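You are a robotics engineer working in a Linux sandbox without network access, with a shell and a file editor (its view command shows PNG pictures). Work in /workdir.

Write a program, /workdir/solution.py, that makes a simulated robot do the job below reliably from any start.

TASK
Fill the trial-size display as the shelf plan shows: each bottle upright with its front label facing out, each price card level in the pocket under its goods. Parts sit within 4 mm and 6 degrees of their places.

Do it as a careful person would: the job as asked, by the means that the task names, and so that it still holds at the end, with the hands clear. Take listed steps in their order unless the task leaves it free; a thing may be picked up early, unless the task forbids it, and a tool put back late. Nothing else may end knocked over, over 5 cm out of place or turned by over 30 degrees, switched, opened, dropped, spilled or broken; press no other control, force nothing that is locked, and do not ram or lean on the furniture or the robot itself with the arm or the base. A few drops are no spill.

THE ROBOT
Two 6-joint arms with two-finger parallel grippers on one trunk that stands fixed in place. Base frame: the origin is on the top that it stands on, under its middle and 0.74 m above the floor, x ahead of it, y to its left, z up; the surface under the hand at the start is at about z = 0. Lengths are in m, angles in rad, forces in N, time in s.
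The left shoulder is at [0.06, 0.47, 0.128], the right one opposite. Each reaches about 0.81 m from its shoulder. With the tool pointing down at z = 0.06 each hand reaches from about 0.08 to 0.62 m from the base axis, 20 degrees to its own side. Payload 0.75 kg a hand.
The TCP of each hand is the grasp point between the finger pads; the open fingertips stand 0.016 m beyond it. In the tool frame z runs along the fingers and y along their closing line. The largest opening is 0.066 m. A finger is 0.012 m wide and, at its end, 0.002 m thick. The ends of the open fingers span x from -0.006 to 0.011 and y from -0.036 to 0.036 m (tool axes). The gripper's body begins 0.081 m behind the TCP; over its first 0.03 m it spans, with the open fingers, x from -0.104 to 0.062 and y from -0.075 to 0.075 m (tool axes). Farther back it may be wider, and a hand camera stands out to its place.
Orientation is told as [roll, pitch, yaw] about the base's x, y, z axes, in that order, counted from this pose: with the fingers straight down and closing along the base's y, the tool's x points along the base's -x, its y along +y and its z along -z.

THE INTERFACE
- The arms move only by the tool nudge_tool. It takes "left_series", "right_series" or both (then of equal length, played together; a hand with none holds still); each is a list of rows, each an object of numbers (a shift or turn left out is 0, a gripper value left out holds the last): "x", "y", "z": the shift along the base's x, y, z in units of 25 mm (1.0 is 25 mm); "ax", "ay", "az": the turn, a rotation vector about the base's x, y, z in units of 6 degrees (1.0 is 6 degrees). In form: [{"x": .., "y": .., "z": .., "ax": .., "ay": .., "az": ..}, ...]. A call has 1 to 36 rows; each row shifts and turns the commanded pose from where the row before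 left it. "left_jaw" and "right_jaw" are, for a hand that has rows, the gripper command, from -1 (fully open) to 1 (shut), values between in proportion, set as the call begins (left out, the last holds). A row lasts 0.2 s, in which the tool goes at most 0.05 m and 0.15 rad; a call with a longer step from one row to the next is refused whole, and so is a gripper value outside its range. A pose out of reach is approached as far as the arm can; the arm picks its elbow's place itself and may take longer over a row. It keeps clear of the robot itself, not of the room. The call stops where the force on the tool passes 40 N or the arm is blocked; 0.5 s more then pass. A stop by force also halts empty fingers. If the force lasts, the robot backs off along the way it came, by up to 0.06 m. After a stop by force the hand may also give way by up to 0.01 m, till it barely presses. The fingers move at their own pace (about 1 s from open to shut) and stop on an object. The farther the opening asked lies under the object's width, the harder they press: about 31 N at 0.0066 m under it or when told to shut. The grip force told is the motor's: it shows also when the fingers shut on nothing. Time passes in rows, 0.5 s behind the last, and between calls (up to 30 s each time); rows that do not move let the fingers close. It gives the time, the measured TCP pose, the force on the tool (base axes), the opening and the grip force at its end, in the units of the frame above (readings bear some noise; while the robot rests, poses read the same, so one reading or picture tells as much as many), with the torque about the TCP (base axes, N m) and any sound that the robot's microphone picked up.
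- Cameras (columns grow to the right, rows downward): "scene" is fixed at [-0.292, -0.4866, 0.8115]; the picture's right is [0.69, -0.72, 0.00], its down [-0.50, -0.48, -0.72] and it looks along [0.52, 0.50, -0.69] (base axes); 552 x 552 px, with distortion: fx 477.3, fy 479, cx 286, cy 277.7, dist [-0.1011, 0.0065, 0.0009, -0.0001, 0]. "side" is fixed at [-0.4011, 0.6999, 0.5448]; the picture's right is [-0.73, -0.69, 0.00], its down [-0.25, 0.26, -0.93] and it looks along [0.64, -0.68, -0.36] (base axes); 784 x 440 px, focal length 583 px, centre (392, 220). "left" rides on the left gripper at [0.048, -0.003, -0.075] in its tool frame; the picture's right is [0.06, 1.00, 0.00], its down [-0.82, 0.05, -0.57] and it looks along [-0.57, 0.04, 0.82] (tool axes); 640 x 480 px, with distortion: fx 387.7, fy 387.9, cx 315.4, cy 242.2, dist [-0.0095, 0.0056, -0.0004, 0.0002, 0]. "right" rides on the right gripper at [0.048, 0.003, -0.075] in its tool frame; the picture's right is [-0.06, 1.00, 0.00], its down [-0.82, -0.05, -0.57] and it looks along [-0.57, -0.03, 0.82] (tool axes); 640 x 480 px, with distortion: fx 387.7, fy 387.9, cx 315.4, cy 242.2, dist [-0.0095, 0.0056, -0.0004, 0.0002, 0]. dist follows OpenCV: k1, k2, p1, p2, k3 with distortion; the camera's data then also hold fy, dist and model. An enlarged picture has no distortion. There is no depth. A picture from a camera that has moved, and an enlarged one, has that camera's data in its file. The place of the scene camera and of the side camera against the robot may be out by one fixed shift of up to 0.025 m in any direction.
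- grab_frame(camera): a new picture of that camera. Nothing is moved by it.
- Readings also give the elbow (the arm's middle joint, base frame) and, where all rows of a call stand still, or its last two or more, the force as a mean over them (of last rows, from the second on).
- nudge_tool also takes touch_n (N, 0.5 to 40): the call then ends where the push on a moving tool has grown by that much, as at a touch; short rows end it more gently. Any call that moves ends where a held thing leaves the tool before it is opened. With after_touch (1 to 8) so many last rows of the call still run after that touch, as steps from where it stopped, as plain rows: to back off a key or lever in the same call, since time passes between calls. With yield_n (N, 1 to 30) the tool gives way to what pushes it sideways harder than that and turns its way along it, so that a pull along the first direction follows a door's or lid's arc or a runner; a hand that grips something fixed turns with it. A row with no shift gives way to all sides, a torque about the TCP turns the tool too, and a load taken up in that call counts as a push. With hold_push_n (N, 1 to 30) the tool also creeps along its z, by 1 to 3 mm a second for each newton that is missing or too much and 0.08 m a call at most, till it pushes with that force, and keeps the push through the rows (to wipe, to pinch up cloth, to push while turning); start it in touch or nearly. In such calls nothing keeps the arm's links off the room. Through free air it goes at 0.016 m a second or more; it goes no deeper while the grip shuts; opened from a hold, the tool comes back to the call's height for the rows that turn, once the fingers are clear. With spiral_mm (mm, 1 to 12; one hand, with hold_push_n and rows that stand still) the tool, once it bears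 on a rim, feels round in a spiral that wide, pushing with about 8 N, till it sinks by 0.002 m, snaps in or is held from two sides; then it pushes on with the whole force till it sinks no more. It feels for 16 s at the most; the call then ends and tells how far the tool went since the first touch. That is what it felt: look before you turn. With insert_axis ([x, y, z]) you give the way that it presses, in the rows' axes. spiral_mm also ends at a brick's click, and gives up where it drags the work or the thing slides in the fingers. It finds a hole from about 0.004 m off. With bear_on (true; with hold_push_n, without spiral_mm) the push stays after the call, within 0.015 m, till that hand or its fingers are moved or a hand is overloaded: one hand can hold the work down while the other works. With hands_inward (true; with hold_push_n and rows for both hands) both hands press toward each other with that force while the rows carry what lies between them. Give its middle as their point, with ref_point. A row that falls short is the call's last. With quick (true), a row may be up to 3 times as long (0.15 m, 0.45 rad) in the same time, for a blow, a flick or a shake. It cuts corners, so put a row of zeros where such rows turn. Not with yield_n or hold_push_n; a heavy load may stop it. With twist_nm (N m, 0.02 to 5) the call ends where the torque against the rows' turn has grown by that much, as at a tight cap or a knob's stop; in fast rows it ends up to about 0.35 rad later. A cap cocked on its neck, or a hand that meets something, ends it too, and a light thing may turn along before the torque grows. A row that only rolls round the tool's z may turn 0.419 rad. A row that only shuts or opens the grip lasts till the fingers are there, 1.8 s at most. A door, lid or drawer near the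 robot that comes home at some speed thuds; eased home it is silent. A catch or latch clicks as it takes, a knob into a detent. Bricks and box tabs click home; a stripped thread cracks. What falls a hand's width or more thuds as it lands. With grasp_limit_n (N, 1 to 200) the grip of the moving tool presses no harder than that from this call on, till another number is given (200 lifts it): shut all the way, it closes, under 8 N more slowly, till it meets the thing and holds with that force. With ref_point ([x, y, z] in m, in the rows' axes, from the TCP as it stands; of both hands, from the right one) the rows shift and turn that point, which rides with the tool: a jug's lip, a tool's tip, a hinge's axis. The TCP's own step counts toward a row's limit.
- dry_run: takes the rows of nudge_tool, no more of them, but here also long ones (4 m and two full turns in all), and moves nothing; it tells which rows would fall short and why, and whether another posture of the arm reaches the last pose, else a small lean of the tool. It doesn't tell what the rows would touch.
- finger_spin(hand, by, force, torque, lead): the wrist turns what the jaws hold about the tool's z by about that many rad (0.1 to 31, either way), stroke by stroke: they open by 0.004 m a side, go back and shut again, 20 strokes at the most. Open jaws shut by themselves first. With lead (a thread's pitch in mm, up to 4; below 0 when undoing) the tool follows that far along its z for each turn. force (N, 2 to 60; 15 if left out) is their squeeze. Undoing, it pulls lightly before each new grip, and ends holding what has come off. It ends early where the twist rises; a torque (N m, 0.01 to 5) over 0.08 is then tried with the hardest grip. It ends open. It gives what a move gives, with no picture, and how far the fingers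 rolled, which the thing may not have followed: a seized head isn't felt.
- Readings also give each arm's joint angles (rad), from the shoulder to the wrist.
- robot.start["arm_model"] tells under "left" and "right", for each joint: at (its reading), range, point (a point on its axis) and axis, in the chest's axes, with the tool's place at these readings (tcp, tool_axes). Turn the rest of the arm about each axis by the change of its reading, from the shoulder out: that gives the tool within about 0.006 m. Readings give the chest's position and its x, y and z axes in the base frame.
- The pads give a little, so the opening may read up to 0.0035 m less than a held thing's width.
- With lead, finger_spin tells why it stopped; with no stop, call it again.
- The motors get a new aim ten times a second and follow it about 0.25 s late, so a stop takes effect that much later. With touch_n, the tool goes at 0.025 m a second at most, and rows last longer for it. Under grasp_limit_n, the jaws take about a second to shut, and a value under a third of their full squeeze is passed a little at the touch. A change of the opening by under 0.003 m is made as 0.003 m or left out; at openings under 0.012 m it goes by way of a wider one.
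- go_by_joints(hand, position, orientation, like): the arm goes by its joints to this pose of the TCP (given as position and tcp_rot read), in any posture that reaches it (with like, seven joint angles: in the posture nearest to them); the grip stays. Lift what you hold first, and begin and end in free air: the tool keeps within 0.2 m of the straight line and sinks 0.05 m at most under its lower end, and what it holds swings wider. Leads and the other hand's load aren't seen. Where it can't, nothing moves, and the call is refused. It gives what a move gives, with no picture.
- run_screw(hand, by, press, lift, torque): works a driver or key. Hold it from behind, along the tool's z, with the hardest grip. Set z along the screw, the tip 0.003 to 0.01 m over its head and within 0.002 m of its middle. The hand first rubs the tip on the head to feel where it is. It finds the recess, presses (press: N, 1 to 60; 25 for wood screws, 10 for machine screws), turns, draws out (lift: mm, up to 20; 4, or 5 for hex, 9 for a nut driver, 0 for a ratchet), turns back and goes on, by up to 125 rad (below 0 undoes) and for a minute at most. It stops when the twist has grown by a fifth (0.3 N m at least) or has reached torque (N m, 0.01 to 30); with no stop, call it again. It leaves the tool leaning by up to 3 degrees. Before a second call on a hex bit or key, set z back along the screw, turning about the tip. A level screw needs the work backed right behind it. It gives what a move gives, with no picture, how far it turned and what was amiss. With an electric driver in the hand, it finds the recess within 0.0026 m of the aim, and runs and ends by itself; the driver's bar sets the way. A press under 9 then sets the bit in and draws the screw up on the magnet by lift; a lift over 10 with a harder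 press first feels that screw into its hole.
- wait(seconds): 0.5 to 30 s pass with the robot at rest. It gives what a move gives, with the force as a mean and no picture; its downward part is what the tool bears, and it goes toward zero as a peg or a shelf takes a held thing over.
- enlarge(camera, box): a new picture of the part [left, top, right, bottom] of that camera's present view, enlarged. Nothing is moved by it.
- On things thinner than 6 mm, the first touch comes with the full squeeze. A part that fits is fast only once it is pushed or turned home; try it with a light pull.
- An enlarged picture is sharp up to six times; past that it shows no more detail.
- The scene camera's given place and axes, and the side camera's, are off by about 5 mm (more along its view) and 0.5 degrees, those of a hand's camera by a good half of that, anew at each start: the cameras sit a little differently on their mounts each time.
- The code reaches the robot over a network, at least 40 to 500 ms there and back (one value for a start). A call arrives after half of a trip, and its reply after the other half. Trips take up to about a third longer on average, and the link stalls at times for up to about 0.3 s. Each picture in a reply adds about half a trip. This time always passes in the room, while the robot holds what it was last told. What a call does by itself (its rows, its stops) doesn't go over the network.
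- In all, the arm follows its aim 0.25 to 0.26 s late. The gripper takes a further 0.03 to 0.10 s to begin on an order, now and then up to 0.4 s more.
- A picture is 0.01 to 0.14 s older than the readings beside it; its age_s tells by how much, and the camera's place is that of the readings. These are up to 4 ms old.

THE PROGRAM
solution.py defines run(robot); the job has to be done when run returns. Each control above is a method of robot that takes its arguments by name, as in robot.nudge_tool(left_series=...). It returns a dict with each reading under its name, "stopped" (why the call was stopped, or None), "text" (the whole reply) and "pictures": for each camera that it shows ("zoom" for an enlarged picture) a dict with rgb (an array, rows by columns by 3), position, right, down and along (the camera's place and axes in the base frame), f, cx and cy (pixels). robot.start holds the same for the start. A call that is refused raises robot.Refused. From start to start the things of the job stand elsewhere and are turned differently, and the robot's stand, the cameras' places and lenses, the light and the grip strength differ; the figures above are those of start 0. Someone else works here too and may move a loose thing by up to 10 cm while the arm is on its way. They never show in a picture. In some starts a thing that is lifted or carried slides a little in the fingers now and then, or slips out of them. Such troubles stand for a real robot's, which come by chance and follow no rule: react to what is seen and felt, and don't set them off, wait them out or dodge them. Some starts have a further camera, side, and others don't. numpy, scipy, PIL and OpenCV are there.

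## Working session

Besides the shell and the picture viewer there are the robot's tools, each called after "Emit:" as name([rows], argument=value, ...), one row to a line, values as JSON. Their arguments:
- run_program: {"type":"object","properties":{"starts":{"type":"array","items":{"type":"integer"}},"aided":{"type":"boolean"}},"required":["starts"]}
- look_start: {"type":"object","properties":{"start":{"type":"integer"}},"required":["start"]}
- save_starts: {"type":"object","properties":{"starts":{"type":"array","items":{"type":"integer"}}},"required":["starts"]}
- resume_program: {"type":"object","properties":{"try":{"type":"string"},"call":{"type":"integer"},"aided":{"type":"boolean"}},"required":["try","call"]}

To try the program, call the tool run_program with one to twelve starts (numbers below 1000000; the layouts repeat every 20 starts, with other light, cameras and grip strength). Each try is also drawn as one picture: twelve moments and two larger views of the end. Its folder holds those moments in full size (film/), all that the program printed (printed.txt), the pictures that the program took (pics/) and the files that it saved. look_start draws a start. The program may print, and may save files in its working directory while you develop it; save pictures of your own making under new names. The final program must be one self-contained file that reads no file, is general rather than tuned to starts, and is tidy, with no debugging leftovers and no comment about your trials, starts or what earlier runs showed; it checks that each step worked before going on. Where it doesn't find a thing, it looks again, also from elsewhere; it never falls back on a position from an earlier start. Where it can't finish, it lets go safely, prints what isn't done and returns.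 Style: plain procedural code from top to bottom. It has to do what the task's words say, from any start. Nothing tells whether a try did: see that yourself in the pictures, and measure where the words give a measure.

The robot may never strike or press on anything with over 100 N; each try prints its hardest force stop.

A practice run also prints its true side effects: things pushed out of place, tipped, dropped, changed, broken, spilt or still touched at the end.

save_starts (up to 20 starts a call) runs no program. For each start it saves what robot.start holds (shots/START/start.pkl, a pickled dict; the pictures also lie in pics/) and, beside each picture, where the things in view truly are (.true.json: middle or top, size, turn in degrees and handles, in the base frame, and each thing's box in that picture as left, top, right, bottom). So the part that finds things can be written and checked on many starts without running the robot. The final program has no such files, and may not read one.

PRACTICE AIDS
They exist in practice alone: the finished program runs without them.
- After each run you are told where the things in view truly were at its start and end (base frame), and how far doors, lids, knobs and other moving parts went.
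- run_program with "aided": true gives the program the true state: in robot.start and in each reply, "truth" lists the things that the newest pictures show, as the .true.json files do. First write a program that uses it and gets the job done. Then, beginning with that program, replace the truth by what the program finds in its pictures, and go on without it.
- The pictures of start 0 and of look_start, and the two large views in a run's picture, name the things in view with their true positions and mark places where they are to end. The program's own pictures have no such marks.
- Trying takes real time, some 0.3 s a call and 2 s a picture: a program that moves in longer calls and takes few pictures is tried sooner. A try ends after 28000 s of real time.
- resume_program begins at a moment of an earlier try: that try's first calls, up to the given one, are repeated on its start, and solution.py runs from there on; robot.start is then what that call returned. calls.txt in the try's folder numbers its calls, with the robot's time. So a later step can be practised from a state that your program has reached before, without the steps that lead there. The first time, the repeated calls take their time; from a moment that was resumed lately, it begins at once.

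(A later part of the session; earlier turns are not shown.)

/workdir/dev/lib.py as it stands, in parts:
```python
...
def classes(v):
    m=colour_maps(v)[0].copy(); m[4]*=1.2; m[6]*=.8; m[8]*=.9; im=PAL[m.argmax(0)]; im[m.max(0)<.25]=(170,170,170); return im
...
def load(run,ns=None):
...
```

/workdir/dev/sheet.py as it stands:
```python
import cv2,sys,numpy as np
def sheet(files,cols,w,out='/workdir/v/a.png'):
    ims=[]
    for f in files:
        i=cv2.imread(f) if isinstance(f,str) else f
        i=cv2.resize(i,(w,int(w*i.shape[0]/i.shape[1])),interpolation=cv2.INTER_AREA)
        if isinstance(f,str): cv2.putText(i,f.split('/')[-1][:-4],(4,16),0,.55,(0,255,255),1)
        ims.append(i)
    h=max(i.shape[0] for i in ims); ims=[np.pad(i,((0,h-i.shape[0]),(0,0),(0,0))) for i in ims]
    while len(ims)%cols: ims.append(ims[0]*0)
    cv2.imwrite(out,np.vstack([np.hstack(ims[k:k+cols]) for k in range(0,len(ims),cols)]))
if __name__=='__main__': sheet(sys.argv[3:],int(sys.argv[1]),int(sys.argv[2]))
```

```bash
cd /workdir && cat dev/dbg.py dev/aid.py dev/lib.py dev/h1.py dev/lay.py
```

```text
# ======== development hooks
import pickle, sys, time, traceback
LOG = []
DBG = Record(truth={}, n=0, t0=time.process_time(), time=0, out=open('log.txt', 'w'))
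np.set_printoptions(linewidth=200, suppress=True, precision=1)
U6 = np.array([1e3] * 3 + [57.3] * 3)
def note(*a): print('%.0f' % DBG.time, *a, file=DBG.out, flush=True)
class Spy:
    def __init__(s, robot): s.robot, s.start = robot, robot.start; s.keep(robot.start)
    def keep(s, r):
        DBG.last = r; DBG.time = r.get('time', DBG.time); DBG.calls = getattr(DBG, 'calls', -1) + 1
        if r.get('pictures'): DBG.now = r.get('truth') or []
        for k in r:
            if 'sound' in k or 'heard' in k: note('SOUND', k, r[k])
    def __getattr__(s, name):
        def call(**k):
            r = getattr(s.robot, name)(**k); s.keep(r); return r
        return call
_take = take
def take(world, name, middle=None, radius=0):
    v = _take(world, name, middle, radius); DBG.n += 1; v.n = DBG.n; v.truth = DBG.now
    cv2.imwrite('im%03d.jpg' % DBG.n, v.rgb[..., ::-1], [1, 96])
    arm = world.cameras[name].arm
    LOG.append(dict(n=DBG.n, name=name, T=v.T, focal=v.focal, centre=v.centre, balls=v.balls, covariance=v.covariance, q=getattr(v, 'q', None), time=DBG.time,
                    free=np.packbits(v.free), truth=DBG.now, tag=getattr(DBG, 'tag', ''), display=world.display.T, call=DBG.calls,
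                    arms={a.name: dict(q=a.q, gap=a.gap, errors=a.errors, mount=a.mount, held=a.held and a.held.name) for a in world.arms},
                    parts=[(p.sort, p.kind, p.T) for p in world.parts]))
    return v
_settle = settle
def settle(world, arm, T, *a):
    c = DBG.calls; m0 = offset(true_tool(arm, arm.q), T) * U6; _settle(world, arm, T, *a)
    note('   settle', DBG.calls - c, m0, offset(true_tool(arm, arm.q), T) * U6, DBG.last.get(arm.name + '_contact_force'))
_set_fingers = set_fingers
def set_fingers(world, arm, gap):
    _set_fingers(world, arm, gap); note('   fingers %.1f -> %.1f' % (gap * 1e3, arm.gap * 1e3), DBG.last[arm.name + '_gripper_force'])
_choose = choose
def choose(world, places):
    t = time.process_time(); c, p = _choose(world, places)
    if c:
        G = c.target @ c.grasp
        note('CARRY call', DBG.calls, c.part.name, c.arm.name, 'cost %.1f' % c.cost, c.part.T[:3, 3] * 1e3, '->', c.target[:3, 3] * 1e3, 'az %.0f pitch %.0f' % (heading(G) / DEG, np.arctan2(-G[2, 0], -G[2, 2]) / DEG), 'cpu %.1f' % (time.process_time() - t))
    else: note('NO CARRY', p.sort, p.kind, p.row)
    return c, p
_run = run
def run(robot):
    try: _run(Spy(robot))
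    except Exception: traceback.print_exc(file=sys.stdout)
    pickle.dump(LOG, open('log.pkl', 'wb')); print('cpu %.0f' % (time.process_time() - DBG.t0), 'pics', DBG.n, 'calls', DBG.calls, 'time', DBG.time)


# ======== truth in place of perception
def t_pose(world, t):
    c = np.array(t['centre'], float); R = about(2, (t['yaw'] + 90) * DEG)
    if 'toilet cleaner bottle' in t['name']: pass
    return DBG.F @ pose(c - [0, 0, t['size'][2] / 2], R)
def find_things(world, views):
    T = {}
    for v in views:
        for t in v.truth:
            if 'trial' in t['name'] and ('bottle' in t['name'] or 'price card' in t['name']): T[t['name'], round(t['centre'][0], 2), round(t['centre'][1], 2)] = t
    y0 = [t['centre'][1] - .138 for t in T.values() if 'disinfectant price' in t['name']][0]
    DBG.F = world.display.T @ pose((-.3534, -y0, 0)); note('frame', offset(DBG.F, pose()) * U6, [v.sure for v in views])
    models = {k: bottle_model(s) for k, s in BOTTLES.items()}; card = card_model(); D = world.display.T
    for t in T.values():
        kind = [k for k in BOTTLES if k in t['name']][0]; sort = 'card' if 'card' in t['name'] else 'bottle'
        world.parts.append(Record(name=t['name'], kind=kind, sort=sort, model=card if sort == 'card' else models[kind], T=t_pose(world, t)))
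    ys = [p.T[1, 3] for p in world.parts]; world.span = (min(ys), max(ys))
    world.fixtures = [world.display, Record(model=board_model(), T=D @ pose((.085, 0, 0))),
                      Record(T=D, model=Record(boxes=np.array([[(-165, -190, 0), (-138, 190, 30)], [(320, -900, 0), (600, 900, 900)], [(-500, -900, 0), (500, -405, 100)], [(-76, -180, 0), (-68, 180, 41)]]) * MM))]
    for kind, y in zip(BOTTLES, (135, 45, -45, -135)):
        for sort, row, x, z in (('card', 0, -72.6, 11.3), ('bottle', 1, 43.9, 71.2), ('bottle', 2, -24.1, 41)):
            world.places.append(Record(sort=sort, kind=kind, row=row, T=D @ pose(np.array([x, y, z]) * MM), part=None, tries=0))
def measure(world, part, arm):
    DBG.tag = part.name + (' held' if arm.held else ' free'); mid = apply(part.T, np.array([[0, 0, .03 if is_card(part) else .07]]))[0]
    views = [take(world, arm.name)]
    near = length(part.T[:2, 3] - world.display.T[:2, 3]) < .17 and part.T[2, 3] > .009
    if near and (not arm.held or DBG.tag == getattr(DBG, 'prev', '')):
        other = other_arm(world, arm)
        if arm.held:
            tg = np.array([[0, y, z, -1, 0, 0] for y in (-.03, 0, .03) for z in (.01, .04)]) if is_card(part) else part.model.spots[::3]
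            tg = np.hstack([apply(part.T, tg[:, :3]), tg[:, 3:6] @ part.T[:3, :3].T])
            travel(world, other, vantage(world, other, tg))
        views += [take(world, n, mid - [0, 0, .02], .13) for n in world.cameras if n != arm.name]
    DBG.prev = DBG.tag
    ts = [t for v in views for t in v.truth if t['name'] == part.name]
    t = min(ts, key=lambda t: length(t_pose(world, t)[:3, 3] - part.T[:3, 3]))
    T = t_pose(world, t); v = views[0]; told = v.T
    fit([world.display], [v], [(v, told, spread(3, 3, .6, .6))], [3, 2, 1.3, .8], world.parts)
    note(' measure', v.n, DBG.tag, offset(T, part.T) * U6, 'tilt', t['tilt'], 'cam', offset(v.T, told) * U6, world.display.support[0])
    part.T = T
    if world.display.support[0, 1] > 100 and quality(world.display) > .45:
        learn(world, v); return true_camera(arm, arm.q) @ inverse(v.T) @ T
    return T
import glob,pickle,sys
for _f in sorted(glob.glob('/workdir/src/?_*.py')): exec(compile(open(_f).read(),_f,'exec'))
np.set_printoptions(linewidth=200,suppress=True,precision=2)
from sheet import sheet
def kind_of(name): return [k for k in BOTTLES if k in name][0]
def truth_pose(t):
    return pose(np.array(t['centre'])-[0,0,t['size'][2]/2],about(2,(t['yaw']+90)*DEG))
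def old_views(run):
    out=[]
    for d in pickle.load(open(run+'/log.pkl','rb')):
        if 'im' in d:
            v=make_view(dict(list(d['pictures'].values())[0],rgb=cv2.imread(f"{run}/im{d['im']:03d}.png")[...,::-1])); v.d=d; v.n=d['im']; v.name=d['cam']; v.T0=v.T.copy(); out.append(v)
    return out
def draw(v,things,others=None,k=2,box=None,gamma=.7):
    im=cv2.resize((255*(v.rgb[...,::-1]/255.)**gamma).astype(np.uint8),None,fx=k,fy=k,interpolation=cv2.INTER_CUBIC); U=[]
    for t in things:
        e=edges_in_sight(t,v,things if others is None else others)
        if not len(e): continue
        f=candidates(v,e,.7*MM); ok=(f.clear*np.exp(-.5*(f.places/f.widths)**2)).max(1); U.append(f.pixels)
        for u,o in zip(f.pixels,ok): cv2.circle(im,tuple(int(a) for a in ((u+.5)*k-.5)*16),20,(0,255,0) if o>.4 else (0,0,255),-1,cv2.LINE_AA,4)
    if box and U:
        U=np.vstack(U)*k; c=(U.min(0)+U.max(0))/2; r=max((U.max(0)-U.min(0)).max()/2*1.15,60)
        im=cv2.getRectSubPix(im,(int(2*r),int(2*r)),tuple(map(float,c)))
    return im
PAL=np.array([(160,60,220),(0,140,230),(140,130,0),(0,0,0),(255,255,255),(0,255,255),(110,90,80),(0,160,0),(40,70,120),(0,0,220)],np.uint8)
def classes(v):
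    m=colour_maps(v)[0].copy(); m[4]*=1.2; m[6]*=.8; m[8]*=.9; im=PAL[m.argmax(0)]; im[m.max(0)<.25]=(170,170,170); return im
D=display_model()
def load(run,ns=None):
    V={}
    for d in pickle.load(open(f'/workdir/runs/{run}/log.pkl','rb')):
        if ns is not None and d['n'] not in ns: continue
        rgb=cv2.imread(f"/workdir/runs/{run}/im{d['n']:03d}.jpg")[...,::-1]; T=d['T']
        v=make_view(dict(rgb=rgb,f=d['focal'][0],fy=d['focal'][1],cx=d['centre'][0],cy=d['centre'][1],position=T[:3,3],right=T[:3,0],down=T[:3,1],along=T[:3,2]))
        v.arms={h:Record(name=h,side=1 if h=='left' else -1,**a) for h,a in d['arms'].items()}
        for k in ('n','name','balls','covariance','q','truth','tag','display','time','call','parts'): setattr(v,k,d[k])
        if v.name in v.arms: mask_fingers(v,v.arms[v.name])
        else: v.free=np.unpackbits(d['free'])[:v.free.size].reshape(v.free.shape)
        V[v.n]=v
    return V
def rectify(v,T,u,w,k=8):
    "u: y range (left to right as seen from the front), w: z range, plane x=0 of T"
    ys=np.arange(u[0],u[1],np.sign(u[1]-u[0])/k); zs=np.arange(w[1],w[0],-1/k); P=np.stack(np.broadcast_arrays(0,ys[None],zs[:,None]),-1)*MM
    im=sample(v.rgb,project(v,apply(T,P.reshape(-1,3))).reshape(len(zs),len(ys),2))[...,::-1]; im=(255*(im/255.)**.7).astype(np.uint8).copy()
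    for i,y in enumerate(ys):
        if abs(y-round(y/5)*5)<.5/k: cv2.line(im,(i,0),(i,8),(0,0,255)); round(y)%10 or cv2.putText(im,str(round(y)),(i-10,20),0,.4,(0,0,255))
    for i,z in enumerate(zs):
        if abs(z-round(z/5)*5)<.5/k: cv2.line(im,(0,i),(8,i),(0,0,255)); cv2.putText(im,str(round(z)),(10,i+4),0,.4,(0,0,255))
    return im
def frame(v,y0): return v.display@pose((-.3534,-y0,0))
def true_of(v,name,y0,near=None):
    ts=[t for t in v.truth if name in t['name']]
    Ts=[frame(v,y0)@truth_pose(t) for t in ts]
    return min(Ts,key=lambda T:0 if near is None else length(T[:3,3]-near)) if Ts else None
def reg(v,others=()):
    d=Record(model=D,T=v.display); fit([d],[v],[(v,v.T,spread(3,3,.6,.6))],[3,2,1.3,.8,.5],list(others)); return d
from lib import *
from lay import layout
import time
run,s=sys.argv[1],int(sys.argv[2]); y0=[t['centre'][1]-.138 for t in layout(s) if 'disinfectant price' in t['name']][0]
V=load(run,range(1,10)); last=V[9]; views=[V[k] for k in range(1,9)]
world=Record(display=Record(model=D,T=last.display),parts=[]); world.fixtures=[world.display]; F=frame(last,y0)
for v in views:
    if v.name in v.arms: a=last.arms[v.name]; a.gap=.066; v.T=true_camera(a,v.q); v.free[:]=1; v.free=cv2.erode(v.free,np.ones((7,7),np.uint8),borderValue=0); mask_fingers(v,a)
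    print(round(search_camera(v,world.display,[]),2),end=' '); v.covariance=v.covariance+spread(.5,.5,.05,.05)
t0=time.time(); B=board_model(); r=search(colour_judge(B.spots,views),standing(np.arange(.3,.65,.015),np.arange(-.3,.45,.015),np.arange(-30,31,6)*DEG),3,.05,spread(10,0,0,3))
print('board',[(T[:2,3]*1e3,heading(T)/DEG,sc) for T,sc in r],time.time()-t0); world.board=Record(model=B,T=r[0][0]); world.fixtures.append(world.board); print(read_plan(world,views))
R=rail_model(); r=search(colour_judge(R.spots,views),standing(np.arange(.05,.5,.008),np.arange(-.3,.45,.02),np.arange(-30,31,3)*DEG),3,.05,spread(8,0,0,1.5))
print('rail',[((inverse(F)@T)[:2,3]*1e3,heading(T)/DEG,sc) for T,sc in r],time.time()-t0); world.rail=Record(model=R,T=r[0][0]); world.fixtures.append(world.rail)
_refit=refit
import lib
def refit(w,p,*a):
    r=_refit(w,p,*a); print('      ',(inverse(F)@p.T)[:3,3]*1e3,'%.0f q %.2f col %.2f front %.2f'%(heading(p.T)/DEG,quality(p),p.colours,p.front)); return r
if len(sys.argv)>3: lib.refit=refit
for kind,spec in BOTTLES.items():
    m=bottle_model(spec)
    for k in range(2):
        p=Record(kind=kind,sort='bottle',model=m,T=pose()); ok=find_bottle(world,p,views)
        t=min([t for t in layout(s) if kind+' bottle' in t['name']],key=lambda t:length((F@truth_pose(t))[:3,3]-p.T[:3,3]))
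        print(kind,ok,offset(p.T,F@truth_pose(t))*([1e3]*3+[57.3]*3),round(p.score,2),round(time.time()-t0,1))
        if ok: world.parts.append(p)
ims=[]
for t in layout(s):
    if 'disinfectant bottle' in t['name']:
        p=Record(kind='disinfectant',sort='bottle',model=bottle_model(BOTTLES['disinfectant']),T=F@truth_pose(t)); world.parts=[q for q in world.parts if q.kind!=p.kind]
        print([round(float(colour_judge(p.model.spots,[v])(p.T[None],False)[0]),2) for v in views]); vs=refit(world,p,views,freedom(p)); print(p.support.T)
        for v in vs:
            if share_in_view(world,p,v)>.2: ims.append(cv2.resize(draw(v,[p],solids(world),k=3,box=True),(300,300)))
sheet(ims,6,300)
import json,glob,numpy as np,pickle
def layout(s):
    T={}
    for f in glob.glob(f'/workdir/shots/{s%20}/pics/*.true.json'):
        d=json.load(open(f)); d=d if isinstance(d,list) else d.get('things',d)
        for t in d: T[(t['name'],tuple(t.get('centre',t.get('middle',[]))))]=t
    return list(T.values())
```

View /workdir/start0/pics/000_scene.png

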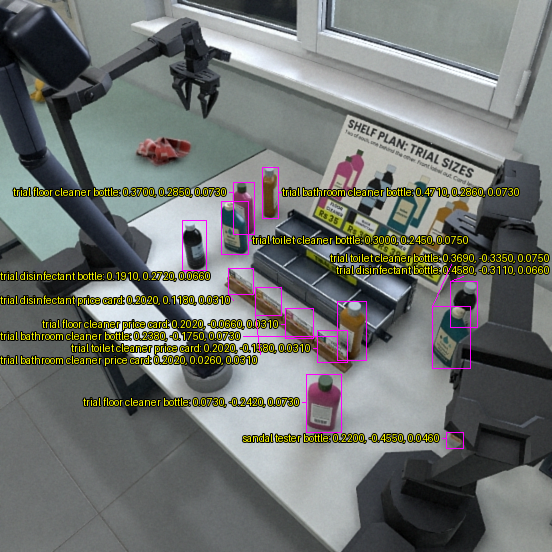

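```bash
cd /workdir && ls runs runs/009_start1 | head -60; cat runs/009_start1/log.txt | head -150; cat dev/sheet.py
```

```text
runs:
002_start5
003_start0
004_start1
005_start9
006_start2
006_start26
006_start4
007_start10
007_start18
007_start6
007_start8
008_start0
008_start1
009_start1
010_start1
010_start7

runs/009_start1:
calls.txt
film
film.png
im001.jpg
im002.jpg
im003.jpg
im004.jpg
im005.jpg
im006.jpg
im007.jpg
im008.jpg
im009.jpg
im010.jpg
im011.jpg
im012.jpg
im013.jpg
im014.jpg
im015.jpg
im016.jpg
im017.jpg
im018.jpg
im019.jpg
im020.jpg
im021.jpg
im022.jpg
im023.jpg
im024.jpg
im025.jpg
im026.jpg
im027.jpg
im028.jpg
im029.jpg
im030.jpg
im031.jpg
im032.jpg
im033.jpg
im034.jpg
im035.jpg
im036.jpg
im037.jpg
im038.jpg
37 frame [-11.9  -4.6   0.    0.    0.    0.1] [np.True_, np.True_, np.True_, np.True_, np.True_, np.True_, np.True_, np.True_]
37 CARRY call 18 trial floor cleaner price card right cost 4.1 [190.2 -70.3   5.5] -> [268.8 110.8  11.3] az 90 pitch 22 cpu 0.0
43    fingers 66.0 -> 66.0 0.1
50    settle 1 [-12.4  -0.8  -7.9  -0.4   0.5   0.7] [ 2.1  1.1  1.8  0.1 -0.5  0.6] [-3.0, -5.5, -2.4]
50  measure 9 trial floor cleaner price card free [0. 0. 0. 0. 0. 0.] tilt 2 cam [ 4.4  1.5  1.5 -0.1 -0.5 -0.1] [164.  142.5]
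53    fingers 22.0 -> 22.5 0.1
56    settle 2 [ 8.5  3.6 25.   0.2 -1.2  0.2] [-0.1 -0.7 -0.2 -0.5 -0.2 -0.1] [-3.8, -6.4, -1.1]
58    settle 1 [-0.1 -0.7 21.8 -0.5 -0.2 -0.1] [1.4 0.3 0.8 0.5 0.3 0. ] [0.5, 1.7, 3.6]
68    settle 6 [1.4 0.3 3.8 0.5 0.3 0. ] [ 1.   1.1  0.7  0.4 -0.1 -0.2] [4.0, 7.9, -1.1]
69    fingers 0.0 -> 0.0 32.2
80    settle 0 [ 0.2  0.1  0.1  0.1  0.  -0.3] [ 0.2  0.1  0.1  0.1  0.  -0.3] [-7.0, -16.3, -3.0]
80  measure 10 trial floor cleaner price card held [ 2.  -0.1  0.1 -0.1 -0.   0.3] tilt 1 cam [ 0.6  0.4  1.4  0.  -0.1 -0.1] [101.   91.5]
90    settle 6 [ 2.2  0.  15.2 -0.  -0.  -0. ] [ 0.7 -0.4  1.3 -0.  -0.1 -0.3] [0.1, -0.9, -5.6]
102  measure 11 trial floor cleaner price card held [-1.5 -0.8  1.3 -0.4  0.4 -0.6] tilt 1 cam [ 0.8  1.   1.   0.1 -0.2 -0. ] [102.   92.2]
112    settle 6 [ 0.2  0.   8.2 -0.   0.  -1. ] [-1.  -0.6 -9.3 -0.3 -0.3  0. ] [8.4, 18.2, 0.3]
121    settle 6 [-1.  -0.6 -1.3 -0.3 -0.3  0. ] [ 0.3  0.8  2.5  0.4 -0.2  0.1] [-5.4, -11.4, -2.5]
128    fingers 22.0 -> 22.0 0.0
133    fingers 66.0 -> 66.0 0.0
133 CARRY call 72 trial floor cleaner price card left cost 2.8 [270.  111.2  29.9] -> [268.8 110.8  11.3] az 90 pitch 7 cpu 0.0
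142    fingers 66.0 -> 66.0 0.0
149    settle 1 [0.7 4.  0.1 0.7 0.6 0.5] [ 0.1 -3.   0.  -0.4 -0.4 -0.1] [0.5, -0.4, 1.6]
149  measure 15 trial floor cleaner price card free [-1.   1.6 -4.4 -1.1  0.2  0.4] tilt 24 cam [ 1.9 -0.9  0.9 -0.1 -0.3  0.1] [85.  79.4]
152    fingers 22.0 -> 21.7 0.1
156    settle 2 [ 1.  -5.7 24.5  0.7 -0.7 -0.5] [-0.8 -0.9 -0.5 -0.1  0.1  0.1] [-3.5, 4.9, 0.4]
158    settle 1 [-0.8 -0.9 21.5 -0.1  0.1  0.1] [-0.2  0.9  0.9 -0.1 -0.3 -0.1] [0.3, -1.2, 2.9]
165    settle 5 [-0.2  0.9  3.9 -0.1 -0.3 -0.1] [-0.  -0.   0.1 -0.3  0.1  0.2] [1.7, -2.0, -3.4]
167    fingers 0.0 -> 0.0 32.4
181    settle 6 [-4.1 -2.3  1.9 -0.5 -0.   0.1] [ 1.   0.5  0.8  0.2 -0.   0. ] [0.4, 0.0, -4.5]
181  measure 19 trial floor cleaner price card held [ 0.2 -0.6  0.4 -0.2  0.  -0. ] tilt 24 cam [ 2.2 -0.8  0.7 -0.2 -0.3  0.1] [89.  69.4]
186    settle 3 [ 1.2  0.  16.2  0.   0.   0. ] [ 0.6  0.1  0.2  0.1  0.2 -0.1] [0.0, -1.6, 1.1]
193  measure 20 trial floor cleaner price card held [-0.   0.2 -0.3 -0.2 -0.3  0.1] tilt 24 cam [ 2.3 -0.8  0.4 -0.1 -0.3 -0. ] [63.  45.1]
195    settle 1 [ 0.2  1.  -0.8  0.  -0.   0. ] [ 0.3  0.  -0.1 -0.3  0.3  0. ] [-4.1, 6.0, -1.8]
204    settle 6 [ 0.3  0.   7.9 -0.3  0.3  0. ] [-0.6  0.5 -1.3 -0.1  0.1 -0. ] [4.4, -8.6, -0.3]
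211    fingers 22.0 -> 22.0 0.1
216    fingers 66.0 -> 65.8 0.1
216 CARRY call 120 trial floor cleaner price card left cost 2.9 [269.1 109.2  24.4] -> [268.8 110.8  11.3] az 90 pitch 7 cpu 0.0
224    fingers 66.0 -> 65.8 0.1
225    settle 0 [ 0.4  1.2 -1.5  0.1 -0.   0.4] [ 0.4  1.2 -1.5  0.1 -0.   0.4] [5.1, -9.2, 0.3]
225  measure 24 trial floor cleaner price card free [-0.2 -0.4  0.1  1.   0.4  0.2] tilt 22 cam [ 1.9 -1.   0.7 -0.1 -0.3  0.1] [81.  75.4]
228    fingers 22.0 -> 22.0 0.1
234    settle 3 [ 1.3  3.3 18.7 -0.9 -0.8  0.4] [-0.4 -0.8 -0.6  0.  -0.2 -0.2] [1.0, -3.0, 0.9]
237    settle 2 [-0.4 -0.8 21.4  0.  -0.2 -0.2] [-0.   1.2 -1.6 -0.3  0.1  0.4] [0.7, -2.3, 2.3]
246    settle 6 [-0.   1.2  1.4 -0.3  0.1  0.4] [-0.7 -0.7  1.1 -0.3  0.2  0.1] [-2.0, 3.6, -1.7]
248    fingers 0.0 -> 0.0 31.8
262    settle 6 [-2.9 -1.1 -1.1  0.3  0.1 -0.2] [ 1.  -0.5  0.1 -0.2  0.1 -0.1] [-1.7, 4.7, -0.5]
262  measure 28 trial floor cleaner price card held [ 0.3 -0.3  1.1  0.2 -0.1  0.1] tilt 22 cam [ 2.1 -0.9  0.7 -0.1 -0.3  0.1] [91.  68.9]
272    settle 6 [ 1.2 -1.  16.2 -0.   0.  -0. ] [ 0.4  0.  -0.1 -0.1 -0.   0. ] [5.1, -6.8, -0.7]
287  measure 29 trial floor cleaner price card held [ 0.   0.8  0.3  0.4  0.1 -0. ] tilt 22 cam [ 2.3 -0.4  0.4 -0.1 -0.3 -0. ] [63.  42.1]
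289    settle 1 [0.2 0.  2.2 0.  0.  0. ] [-0.2  0.6  0.2  0.2 -0.3 -0. ] [1.8, -1.8, -0.1]
294    settle 3 [-0.2  0.6  8.2  0.2 -0.3 -0. ] [ 0.  -0.1 -0.7 -0.1  0.1  0.1] [-2.1, 1.2, 0.4]
301    fingers 22.0 -> 22.0 0.1
306    fingers 66.0 -> 66.0 0.1
306 CARRY call 175 trial floor cleaner price card left cost 2.9 [268.9 107.9  24. ] -> [268.8 110.8  11.3] az 90 pitch 7 cpu 0.0
319    fingers 66.0 -> 66.0 0.1
322    settle 1 [ 0.8  0.4  3.8 -0.3 -0.5  0.2] [-0.3 -0.1 -1.5  0.2  0.2 -0.1] [-1.8, 3.0, 0.6]
322  measure 33 trial floor cleaner price card free [0.1 0.9 0.5 1.1 0.4 0.1] tilt 22 cam [ 1.9 -1.   0.7 -0.1 -0.3  0.2] [83.  77.4]
325    fingers 22.0 -> 22.0 0.1
327    settle 1 [-1.   0.1 17.7 -0.9 -0.2 -0.3] [-0.1  1.1  0.6 -0.4 -0.3  0. ] [-0.3, -1.3, 3.7]
329    settle 1 [-0.1  1.1 22.6 -0.4 -0.3  0. ] [ 0.2  0.6  0.2  0.   0.1 -0.2] [0.0, -0.8, 3.6]
331    settle 1 [ 0.2  0.6  3.2  0.   0.1 -0.2] [-0.2 -0.7 -0.3  0.   0.1 -0.1] [0.9, 0.7, 3.0]
332    fingers 0.0 -> 0.0 32.4
341    settle 3 [-3.1  0.2 -1.4 -0.2  0.1 -0.2] [ 0.1 -0.6 -0.4 -0.1 -0.2 -0.1] [0.7, -1.0, 2.1]
341  measure 37 trial floor cleaner price card held [-0.1  0.7  0.5  0.1  0.2  0.1] tilt 22 cam [ 1.9 -1.1  0.6 -0.2 -0.2  0.1] [86.  64.9]
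351    settle 6 [ 0.2  0.  15.2  0.   0.  -0. ] [-0.  -1.9  1.2 -0.4 -0.3 -0.2] [4.4, -8.6, -1.6]
358  measure 38 trial floor cleaner price card held [0.3 0.5 0.4 0.3 0.3 0.2] tilt 22 cam [ 2.2  0.7  0.4  0.1 -0.2  0. ] [62.  40.3]
366    settle 5 [ 0.2 -1.   2.2  0.   0.   0. ] [-0.  -0.2 -0.5  0.1  0.2 -0. ] [-0.1, 0.4, 1.2]
376    settle 6 [-0.  -0.2  7.5  0.1  0.2 -0. ] [-0.2  1.3 -1.5  0.1  0.1 -0. ] [0.4, -0.2, -4.1]
382    fingers 22.0 -> 22.0 0.0
387    fingers 66.0 -> 65.8 0.0
387 CARRY call 225 trial floor cleaner price card left cost 2.9 [268.8 107.8  25. ] -> [268.8 110.8  11.3] az 90 pitch 7 cpu 0.0
395    fingers 66.0 -> 65.8 0.1
397    settle 0 [ 0.5  1.8 -0.6  0.2  0.   0.1] [ 0.5  1.8 -0.6  0.2  0.   0.1] [3.4, -6.4, -1.2]
397  measure 42 trial floor cleaner price card free [ 0.2  0.9 -0.5  1.1  0.5  0.3] tilt 22 cam [ 1.9 -1.   0.7 -0.1 -0.3  0.1] [81.  75.9]
400    fingers 22.0 -> 22.2 0.1
402    settle 1 [-0.5  3.  20.8 -0.7 -0.4 -0.1] [ 0.2 -0.9  1.4 -0.4 -0.3  0.3] [-1.2, 2.2, 1.2]
404    settle 1 [ 0.2 -0.9 23.4 -0.4 -0.3  0.3] [-0.5 -0.4  0.1 -0.   0.1 -0.1] [-0.4, 0.5, 2.2]
405    settle 1 [-0.5 -0.4  3.1 -0.   0.1 -0.1] [ 0.5  0.   0.3 -0.3  0.1 -0.3] [-0.6, -0.5, 2.8]
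407    fingers 0.0 -> 0.0 30.2
421    settle 6 [-1.   0.9 -2.   0.3 -0.1 -0.1] [ 0.4 -0.2 -1.1 -0.1 -0.2  0.2] [-0.9, 2.9, -1.1]
421  measure 46 trial floor cleaner price card held [ 0.6 -0.7  1.2  0.1  0.2 -0.2] tilt 22 cam [ 2.1 -1.   0.7 -0.2 -0.3  0.1] [88.  67.2]
431    settle 6 [ 1.2 -1.  15.2  0.  -0.  -0. ] [-0.1 -1.   1.4 -0.1  0.2 -0.4] [2.0, -3.4, -1.6]
438  measure 47 trial floor cleaner price card held [-0.2  1.3 -0.1  0.4  0.   0.4] tilt 22 cam [ 2.2 -0.7  0.5 -0.1 -0.3 -0. ] [63.  45.6]
448    settle 6 [ 0.2 -1.   3.2 -0.  -0.   0. ] [ 0.4  0.1 -0.6 -0.   0.1 -0.1] [4.9, -8.5, -2.0]
458    settle 6 [ 0.4  0.1  7.4 -0.   0.1 -0.1] [-0.7  1.2 -1.4 -0.1  0.  -0.1] [5.6, -8.9, -0.7]
465    fingers 22.0 -> 22.0 0.0
469    fingers 66.0 -> 66.0 0.1
469 CARRY call 275 trial floor cleaner price card left cost 2.9 [269.2 109.1  25.2] -> [268.8 110.8  11.3] az 90 pitch 7 cpu 0.0
477    fingers 66.0 -> 66.0 0.1
479    settle 0 [ 0.7  0.8  2.1 -0.1 -0.2 -0.1] [ 0.7  0.8  2.1 -0.1 -0.2 -0.1] [-3.3, 5.3, -1.8]
479  measure 51 trial floor cleaner price card free [-0.2 -0.3 -0.7  0.9  0.5  0.1] tilt 22 cam [ 2.1 -0.9  0.9 -0.1 -0.3  0.1] [83.  76.9]
482    fingers 22.0 -> 21.7 0.1
484    settle 1 [ 0.7  1.7 22.8 -1.  -0.7 -0.2] [-0.6  0.4 -0.2 -0.4 -0.3  0.2] [0.1, -1.0, 4.2]
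491    settle 4 [-0.6  0.4 21.8 -0.4 -0.3  0.2] [-0.5  1.  -1.1  0.3  0.  -0.2] [5.6, -8.2, -2.1]
496    settle 3 [-0.5  1.   1.9  0.3  0.  -0.2] [ 0.2 -0.1 -0.5 -0.   0.2  0. ] [-4.1, 7.1, -0.7]
497    fingers 0.0 -> 0.0 32.6
511    settle 6 [-2.2 -0.9 -0.6 -0.4 -0.3  0.2] [ 1.3 -0.5  1.  -0.  -0.2 -0. ] [0.5, -0.4, -5.0]
511  measure 55 trial floor cleaner price card held [-0.2 -0.5  0.2  0.   0.2  0. ] tilt 23 cam [ 2.  -1.   0.8 -0.2 -0.3  0. ] [90.  68.1]
515    settle 2 [ 1.2 -1.  16.2  0.  -0.   0. ] [-0.   0.6 -0.  -0.1  0.  -0.1] [-1.1, 2.0, 2.1]
526  measure 56 trial floor cleaner price card held [ 0.3  0.3  0.5  0.2  0.1 -0.3] tilt 22 cam [ 2.3 -0.9  0.6 -0.1 -0.3 -0. ] [65.  47.5]
536    settle 6 [ 0.2  0.  -0.8 -0.  -0.   0. ] [-0.6 -0.3 -0.2 -0.1  0.2 -0.4] [-0.2, 0.2, -3.1]
539    settle 2 [-0.6 -0.3  7.8 -0.1  0.2 -0.4] [ 0.1  0.1  0.6 -0.1 -0.2 -0.2] [-0.5, -0.1, 3.3]
545    fingers 22.0 -> 22.0 0.0
550    fingers 66.0 -> 65.8 0.1
550 CARRY call 324 trial disinfectant price card right cost 3.3 [190.  113.7   5.5] -> [268.9  20.8  11.3] az 90 pitch 15 cpu 0.0
558    fingers 66.0 -> 66.0 0.1
564    settle 1 [ 2.7 -5.1 -3.  -0.4  3.2  0.2] [-0.9  1.7  0.4  0.1 -0.3  0.1] [-2.7, -8.8, -1.5]
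564  measure 60 trial disinfectant price card free [0. 0. 0. 0. 0. 0.] tilt 2 cam [ 1.3  0.3  0.9  0.1 -0.2 -0.1] [27.  20.6]
567    fingers 22.0 -> 22.5 0.1
575    settle 5 [-0.9  2.4 20.7  0.3 -0.3  0. ] [ 0.1  0.7  0.7  0.3  0.  -0. ] [4.9, 19.3, 0.6]
584    settle 6 [ 0.1  0.7 22.7  0.3  0.  -0. ] [ 2.3  1.  -0.5  0.4  0.4 -0.5] [3.2, 12.0, -1.4]
594    settle 6 [ 2.3  1.   2.5  0.4  0.4 -0.5] [ 0.6  0.3  4.6  0.1 -0.1  0.1] [-0.8, -4.5, 0.7]
595    fingers 0.0 -> 0.0 32.1
613    settle 6 [-3.8  0.1  7.7  0.5  0.3  0.3] [-0.2 -1.2 -4.1 -0.1  0.1 -0.3] [6.6, 12.9, 0.7]
613  measure 61 trial disinfectant price card held [ 1.5  0.4 -0.7  0.1 -0.1  0.3] tilt 1 cam [ 1.   0.9  1.3  0.   0.  -0.1] [202. 192.]
623    settle 6 [ 0.6 -1.8  9.4  0.  -0.   0.1] [ 0.2  0.3 -1.6 -0.1 -0.3 -0. ] [4.0, 6.6, -1.6]
636  measure 62 trial disinfectant price card held [-1.7  0.7  1.2 -0.1  0.4 -0. ] tilt 0 cam [ 0.4  1.2  0.6  0.  -0.1 -0.1] [189.  176.5]
643    settle 4 [ 0.7 -0.   5.8  0.2 -0.1  0.2] [-0.   0.6  0.3  0.1 -0.   0.3] [-2.2, -3.8, 1.0]
652    settle 6 [-0.   0.6  8.3  0.1 -0.   0.3] [ 0.6  0.5  0.2  0.1 -0.2 -0.2] [3.7, 3.8, 3.3]
656    settle 2 [ 0.6  0.5 24.2  0.1 -0.2 -0.2] [ 0.2 -0.5  0.5  0.2 -0.1  0.1] [-3.0, -8.4, -0.4]
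659    fingers 22.0 -> 22.0 0.0
664    fingers 66.0 -> 66.0 0.1
664  measure 66 trial disinfectant price card free [-0.8  1.   1.2  0.   0.  -1. ] tilt 0 cam [ 0.4  0.5  0.3  0.  -0.1 -0.1] [212.  187.1]
664 CARRY call 394 trial toilet cleaner price card right cost 2.7 [ 190.4 -162.3    5.5] -> [269.  -69.2  11.3] az 90 pitch -0 cpu 0.0
679    fingers 66.0 -> 66.0 0.0
683    settle 1 [ 4.4 -2.5  6.2  0.2 -0.3  0.3] [-0.8 -0.   1.1  0.3 -0.2 -0.2] [-0.6, 1.0, 3.2]
683  measure 70 trial toilet cleaner price card free [0. 0. 0. 0. 0. 0.] tilt 2 cam [ 0.9  1.3 -0.4 -0.2 -0.  -0.1] [194.  163.1]
685    fingers 22.0 -> 21.7 0.1
689    settle 2 [ 0.3  0.4 18.5 -0.2 -0.2 -0.5] [ 0.6  0.1 -0.7  0.  -0.1  0. ] [0.2, 1.6, 4.0]
692    settle 2 [ 0.6  0.1 21.3  0.  -0.1  0. ] [ 0.6  1.2 -0.1  0.2 -0.3  0.7] [-3.8, -5.7, -0.6]
694    settle 1 [ 0.6  1.2  2.9  0.2 -0.3  0.7] [ 0.4 -0.5  0.1  0.1 -0.  -0.2] [0.7, 1.4, 3.2]
695    fingers 0.0 -> 0.0 32.9
710    settle 6 [-1.7  2.4 -2.9 -0.3  0.  -0.6] [ 1.8  0.1  0.6  0.4 -0.1 -0.2] [0.7, 1.7, 3.1]
710  measure 71 trial toilet cleaner price card held [ 1.3  0.5 -0.4 -0.4  0.2 -0.8] tilt 1 cam [ 0.2 -0.1  0.7  0.  -0.  -0. ] [172.  136.8]
720    settle 6 [ 3.   1.1 14.6 -0.   0.  -1. ] [-2.1  1.6  1.  -0.1  0.2 -0.2] [-2.1, -2.7, -4.3]
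726  measure 72 trial toilet cleaner price card held [-2.2  0.2  0.1 -0.2 -0.1  0.2] tilt 1 cam [ 0.1 -0.1  0.3  0.  -0.  -0. ] [142.  114.3]
736    settle 6 [-1.7  3.6  4.6  0.2 -0.1 -0. ] [-1.1  2.5  0.2  0.3 -0.2 -0. ] [-1.9, -5.8, -0.3]
746    settle 6 [-1.1  2.5  8.2  0.3 -0.2 -0. ] [ 0.2 -0.9 -0.8 -0.1  0.3 -0.1] [2.9, 1.3, -6.1]
755    settle 6 [ 0.2 -0.9 23.2 -0.1  0.3 -0.1] [ 0.9 -0.9 -1.  -0.   0.1 -0.1] [9.8, 8.5, -0.5]
758    fingers 22.0 -> 22.0 0.1
763    fingers 66.0 -> 66.0 0.1
763  measure 76 trial toilet cleaner price card free [-0.8 -1.   1.2  0.   0.   0. ] tilt 3 cam [ 0.5  0.2  0.5 -0.   0.1 -0.1] [317.  285.8]
763 CARRY call 456 trial bathroom cleaner price card right cost 2.7 [190.1  21.7   5.5] -> [ 269.1 -159.2   11.3] az 90 pitch -0 cpu 0.0
772    fingers 66.0 -> 66.0 0.1
775    settle 1 [-1.3 -0.8 -4.2  0.2 -0.3 -0.4] [ 0.  -0.4 -0.4  0.2 -0.2  0. ] [-3.3, -12.2, -1.9]
775  measure 80 trial bathroom cleaner price card free [0. 0. 0. 0. 0. 0.] tilt 2 cam [ 0.3 -0.   0.4  0.  -0.  -0. ] [48.  42.3]
777    fingers 22.0 -> 22.5 0.1
787    settle 6 [-0.4 -0.1 20.2  0.2  0.2  0. ] [-0.2 -0.3 -3.  -0.1 -0.1  0.3] [3.7, 11.4, 0.9]
790    settle 2 [-0.2 -0.3 19.  -0.1 -0.1  0.3] [-0.6  0.3  1.7  0.3 -0.1 -0.1] [-1.7, -1.9, 1.5]
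800    settle 6 [-0.6  0.3  4.7  0.3 -0.1 -0.1] [ 1.6 -0.5 -0.  -0.2 -0.3 -0.2] [-1.4, -2.7, -3.7]
801    fingers 0.0 -> 0.0 32.0
import cv2,sys,numpy as np
def sheet(files,cols,w,out='/workdir/v/a.png'):
    ims=[]
    for f in files:
        i=cv2.imread(f) if isinstance(f,str) else f
        i=cv2.resize(i,(w,int(w*i.shape[0]/i.shape[1])),interpolation=cv2.INTER_AREA)
        if isinstance(f,str): cv2.putText(i,f.split('/')[-1][:-4],(4,16),0,.55,(0,255,255),1)
        ims.append(i)
    h=max(i.shape[0] for i in ims); ims=[np.pad(i,((0,h-i.shape[0]),(0,0),(0,0))) for i in ims]
    while len(ims)%cols: ims.append(ims[0]*0)
    cv2.imwrite(out,np.vstack([np.hstack(ims[k:k+cols]) for k in range(0,len(ims),cols)]))
if __name__=='__main__': sheet(sys.argv[3:],int(sys.argv[1]),int(sys.argv[2]))
```

```bash
cd /workdir/dev && cat > c1.py <<'E'
from lib import *
V=load('009_start1',range(1,9)); ims=[]
for n in (1,2,3,5,7,8):
    v=V[n]; ims+= [cv2.resize(v.rgb[...,::-1],(480,360)), cv2.resize(classes(v),(480,360),interpolation=0)]
sheet(ims,4,400)
E
python3 c1.py && echo ok; cat ../runs/009_start1/log.txt | sed -n 150,400p | grep -v "settle\|fingers" | cut -c1-170 | head -70
```

```text
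ok
820  measure 81 trial bathroom cleaner price card held [ 1.   1.3 -0.5  0.   0.1 -1.1] tilt 0 cam [-0.3  0.2  0.2  0.  -0.1 -0. ] [113.   82.2]
831  measure 82 trial bathroom cleaner price card held [-1.9 -0.6 -0.1  0.1  0.  -0. ] tilt 0 cam [ 0.1 -0.1  0.1  0.  -0.1 -0. ] [84. 60.]
862  measure 86 trial bathroom cleaner price card free [-0.8  1.   1.2  0.   0.   0. ] tilt 1 cam [-0.2  0.6  0.2 -0.1 -0.1 -0.1] [464.  424.5]
862 CARRY call 517 trial floor cleaner bottle left cost 0.9 [381.8 206.9   0. ] -> [385.3 110.9  71.2] az -75 pitch 7 cpu 1.8
885  measure 90 trial floor cleaner bottle free [0. 0. 0. 0. 0. 0.] tilt 0 cam [ 1.4 -0.5  0.7 -0.1 -0.2  0. ] [11.  10.6]
923  measure 91 trial floor cleaner bottle held [ 2.9  3.4  0.1  0.1 -0.1 -0.9] tilt 1 cam [1.4 0.4 1.3 0.1 0.1 0.1] [248.  221.7]
940  measure 92 trial floor cleaner bottle held [ 0.  -0.6  0.1  0.4 -0.2  0.7] tilt 1 cam [ 1.  -0.2  0.3  0.1  0.2  0.1] [255.  227.3]
978  measure 96 trial floor cleaner bottle free [ 0.7 -2.   0.8  0.   0.  -1. ] tilt 0 cam [ 0.3  0.3  0.1 -0.   0.1  0. ] [540.  491.7]
978 CARRY call 585 trial disinfectant bottle left cost 2.0 [ 95.8 238.5   0. ] -> [385.4  20.9  71.2] az -60 pitch 22 cpu 0.0
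986 CARRY call 586 trial toilet cleaner bottle right cost 1.6 [ 348.5 -282.1    0. ] -> [385.5 -69.1  71.2] az 45 pitch 15 cpu 0.0
998  measure 100 trial toilet cleaner bottle free [0. 0. 0. 0. 0. 0.] tilt 0 cam [-0.1  0.7 -0.8  0.2  0.1  0.1] [170.  153.1]
1035  measure 101 trial toilet cleaner bottle held [-0.2  0.1  0.5  0.1  0.3  0.1] tilt 0 cam [-0.4 -0.7  0.3  0.2  0.3 -0. ] [276.  212.6]
1058  measure 102 trial toilet cleaner bottle held [-2.2  1.  -0.4 -0.2  0.1  0.1] tilt 0 cam [-0.2 -0.   0.3  0.2  0.3 -0. ] [279.  217.4]
1093  measure 106 trial toilet cleaner bottle free [-1.3  4.   0.8  0.   0.   0. ] tilt 0 cam [-0.1 -0.7 -0.3  0.1  0.3 -0. ] [258.  201.3]
1093 CARRY call 653 trial toilet cleaner bottle right cost 1.8 [384.2 -65.1  72. ] -> [385.5 -69.1  71.2] az 45 pitch 22 cpu 0.0
1112  measure 110 trial toilet cleaner bottle free [0. 0. 0. 0. 0. 0.] tilt 0 cam [ 0.4 -0.4 -0.   0.2  0.2  0.1] [163.  145.4]
1141  measure 114 trial toilet cleaner bottle held [-1.4  1.1  1.1  0.2  0.1 -0. ] tilt 0 cam [ 0.8 -0.4 -0.5  0.1  0.2  0.1] [194.  163.9]
1163  measure 115 trial toilet cleaner bottle held [-1.1  0.5 -0.1  0.   0.1  0.9] tilt 0 cam [ 0.5 -0.5  0.2  0.1  0.2  0.1] [205.  175.3]
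1195  measure 119 trial toilet cleaner bottle free [-1.3  1.   0.8  0.   0.   0. ] tilt 0 cam [ 0.4 -0.6 -0.3  0.2  0.2  0.1] [173.  155.4]
1195 CARRY call 721 trial bathroom cleaner bottle right cost 0.9 [ 286.5 -297.2    0. ] -> [ 385.6 -159.1   71.2] az 90 pitch 7 cpu 1.0
1220  measure 123 trial bathroom cleaner bottle free [0. 0. 0. 0. 0. 0.] tilt 0 cam [0. 0. 0. 0. 0. 0.] [0. 0.]
1262  measure 124 trial bathroom cleaner bottle held [-3.5 -0.2  0.3  0.2 -0.   0.2] tilt 0 cam [ 0.3  0.5  0.5 -0.   0.2 -0. ] [224.  183.5]
1285  measure 125 trial bathroom cleaner bottle held [-1.4  0.4  0.5 -0.3 -0.  -0.1] tilt 1 cam [ 0.2  0.2  0.7  0.   0.1 -0.1] [115.  107.2]
1318  measure 129 trial bathroom cleaner bottle free [-2.3  2.   0.8  0.   0.   0. ] tilt 0 cam [ 1.5  0.1 -0.3  0.1  0.4  0.1] [520.  433.6]
1318 CARRY call 790 trial bathroom cleaner bottle right cost 1.1 [ 383.3 -157.1   72. ] -> [ 385.6 -159.1   71.2] az 75 pitch 7 cpu 0.0
1336  measure 133 trial bathroom cleaner bottle free [0. 0. 0. 0. 0. 0.] tilt 0 cam [ 0.1 -0.2 -0.2  0.1  0.2 -0. ] [421.  358.3]
1367  measure 137 trial bathroom cleaner bottle held [-0.  -0.8 -0.7 -0.6  0.1  0.4] tilt 1 cam [0.2 0.3 0.1 0.  0.1 0. ] [239.  217.8]
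1390  measure 138 trial bathroom cleaner bottle held [-1.   2.   0.7  0.1 -0.7  0.2] tilt 1 cam [-0.3  0.1  0.2  0.   0.1 -0. ] [213.  192.9]
1427  measure 142 trial bathroom cleaner bottle free [-4.3  2.   0.8  0.   0.   0. ] tilt 0 cam [ 0.3 -0.  -0.6  0.1  0.2 -0. ] [431.  359.1]
1427 CARRY call 862 trial bathroom cleaner bottle right cost 1.1 [ 381.3 -157.1   72. ] -> [ 385.6 -159.1   71.2] az 75 pitch 7 cpu 0.0
1447  measure 146 trial bathroom cleaner bottle free [0. 0. 0. 0. 0. 0.] tilt 0 cam [ 0.4  0.1 -0.4  0.1  0.2  0. ] [429. 361.]
1470  measure 150 trial bathroom cleaner bottle held [-0.2  0.9 -0.2  0.2  0.2 -0.1] tilt 1 cam [-0.1  0.1  0.3  0.   0.  -0. ] [214.  194.7]
1493  measure 151 trial bathroom cleaner bottle held [-2.2  0.1  1.1  0.2 -0.6  0. ] tilt 0 cam [-0.3  0.1  0.3  0.   0.  -0. ] [195.  174.4]
1513  measure 155 trial bathroom cleaner bottle free [0.7 1.  0.8 0.  0.  0. ] tilt 0 cam [ 0.1 -0.  -0.5  0.1  0.1 -0. ] [434.  366.1]
1513 CARRY call 920 trial disinfectant bottle left cost 2.0 [ 95.8 238.5   0. ] -> [385.4  20.9  71.2] az -60 pitch 22 cpu 0.0
1528  measure 159 trial disinfectant bottle free [0. 0. 0. 0. 0. 0.] tilt 0 cam [0. 0. 0. 0. 0. 0.] [0. 0.]
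1568  measure 160 trial disinfectant bottle held [ 2.2 -0.4 -1.3 -0.1 -0.1 -0. ] tilt 0 cam [ 1.1 -0.2 -0.  -0.   0.3  0.1] [256.  203.9]
1593  measure 161 trial disinfectant bottle held [ 1.4 -0.6 -0.5  0.1 -0.6 -0.4] tilt 1 cam [ 1.2 -0.5 -0.3 -0.   0.4  0.1] [263.  206.9]
1631  measure 165 trial disinfectant bottle free [-1.3 -0.   0.8  0.   0.   0. ] tilt 0 cam [ 0.4  0.4 -0.   0.   0.2  0.1] [211.  172.3]
1631 CARRY call 989 trial floor cleaner bottle right cost 4.9 [ 180.5 -296.3    0. ] -> [317.3 110.8  41. ] az 60 pitch 38 cpu 0.0
1645  measure 169 trial floor cleaner bottle free [0. 0. 0. 0. 0. 0.] tilt 0 cam [ 1.  -0.3 -1.5 -0.   0.1  0.1] [647.  448.1]
1693  measure 170 trial floor cleaner bottle held [ 0.5 -1.   0.1 -0.6  0.3  0.3] tilt 1 cam [0. 0. 0. 0. 0. 0.] [0. 0.]
1709  measure 171 trial floor cleaner bottle held [-0.6  0.9  0.2 -0.3 -0.3 -0.5] tilt 1 cam [0. 0. 0. 0. 0. 0.] [0. 0.]
1745  measure 175 trial floor cleaner bottle free [-0.3  2.   1.   0.   0.   1. ] tilt 0 cam [0. 0. 0. 0. 0. 0.] [0. 0.]
1745 CARRY call 1059 trial disinfectant bottle right cost 2.1 [ 460.6 -319.     0. ] -> [317.4  20.8  41. ] az 45 pitch 22 cpu 0.0
1761  measure 179 trial disinfectant bottle free [0. 0. 0. 0. 0. 0.] tilt 0 cam [0. 0. 0. 0. 0. 0.] [0. 0.]
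1797 CARRY call 1085 trial toilet cleaner bottle left cost 2.6 [281.8 237.8   0. ] -> [317.5 -69.2  41. ] az -60 pitch 22 cpu 0.0
1809  measure 180 trial toilet cleaner bottle free [0. 0. 0. 0. 0. 0.] tilt 0 cam [ 3.7  0.4  2.9 -0.   0.7 -0.2] [186.  160.3]
1850  measure 181 trial toilet cleaner bottle held [0.9 1.7 1.7 0.3 0.2 0.1] tilt 1 cam [-0.8 -0.3 -0.3 -0.1 -0.3  0.1] [77. 67.]
1866  measure 182 trial toilet cleaner bottle held [ 0.9 -1.1  0.5 -0.6 -0.2  0. ] tilt 1 cam [-0.4 -0.4 -0.3 -0.1 -0.2  0.1] [113. 104.]
1904  measure 186 trial toilet cleaner bottle free [ 0.7 -2.   1.   0.   0.   0. ] tilt 0 cam [-0.2 -0.2 -0.  -0.  -0.1  0.1] [100.   88.7]
1904 CARRY call 1150 trial bathroom cleaner bottle left cost 4.4 [538.8 256.1   0. ] -> [120. -34.   0.] az 30 pitch -7 cpu 1.4
1935  measure 190 trial bathroom cleaner bottle free [0. 0. 0. 0. 0. 0.] tilt 0 cam [ 0.  -0.3  0.1 -0.1 -0.  -0. ] [14.   8.9]
1968 CARRY call 1179 trial disinfectant bottle right cost 2.0 [ 450.8 -321.2   19.9] -> [317.4  20.8  41. ] az 45 pitch 22 cpu 0.0
1986  measure 191 trial disinfectant bottle free [  1.8   1.2 -19.9   1.1  -1.6  -0.3] tilt 0 cam [0. 0. 0. 0. 0. 0.] [0. 0.]
1986 CARRY call 1185 trial bathroom cleaner bottle left cost 4.4 [538.  259.6  25.6] -> [120. -49.   0.] az -150 pitch 15 cpu 1.5
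2003  measure 192 trial bathroom cleaner bottle free [ -0.2   0.6 -25.6  -0.9   0.   -1.5] tilt 0 cam [0. 0. 0. 0. 0. 0.] [0. 0.]
2003 CARRY call 1191 trial disinfectant bottle right cost 2.1 [ 452.6 -320.     0. ] -> [317.4  20.8  41. ] az 45 pitch 22 cpu 0.0
2019  measure 193 trial disinfectant bottle free [0. 0. 0. 0. 0. 0.] tilt 0 cam [0. 0. 0. 0. 0. 0.] [0. 0.]
2050 CARRY call 1214 trial bathroom cleaner bottle left cost 4.3 [537.8 260.1   0. ] -> [120.  -4.   0.] az 45 pitch -7 cpu 1.5
2069  measure 194 trial bathroom cleaner bottle free [0. 0. 0. 0. 0. 0.] tilt 0 cam [ 0.  -0.1  0.  -0.   0.   0. ] [9.  4.7]
2092 CARRY call 1231 trial disinfectant bottle right cost 2.0 [ 451.5 -319.2   26.1] -> [317.4  20.8  41. ] az 45 pitch 22 cpu 0.0
2111  measure 195 trial disinfectant bottle free [  0.    0.2 -26.1   0.4  -0.3   0.5] tilt 0 cam [0. 0. 0. 0. 0. 0.] [0. 0.]
2111 CARRY call 1238 trial bathroom cleaner bottle left cost 4.2 [537.7 260.8  35.9] -> [120. -64.   0.] az -45 pitch 15 cpu 1.4
2128  measure 196 trial bathroom cleaner bottle free [ -0.9  -0.6 -35.9   0.   -0.1   2.2] tilt 0 cam [0. 0. 0. 0. 0. 0.] [0. 0.]
2128 CARRY call 1244 trial disinfectant bottle right cost 2.1 [ 451.6 -319.     0. ] -> [317.4  20.8  41. ] az 45 pitch 22 cpu 0.0
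2144  measure 197 trial disinfectant bottle free [0. 0. 0. 0. 0. 0.] tilt 0 cam [0. 0. 0. 0. 0. 0.] [0. 0.]
```

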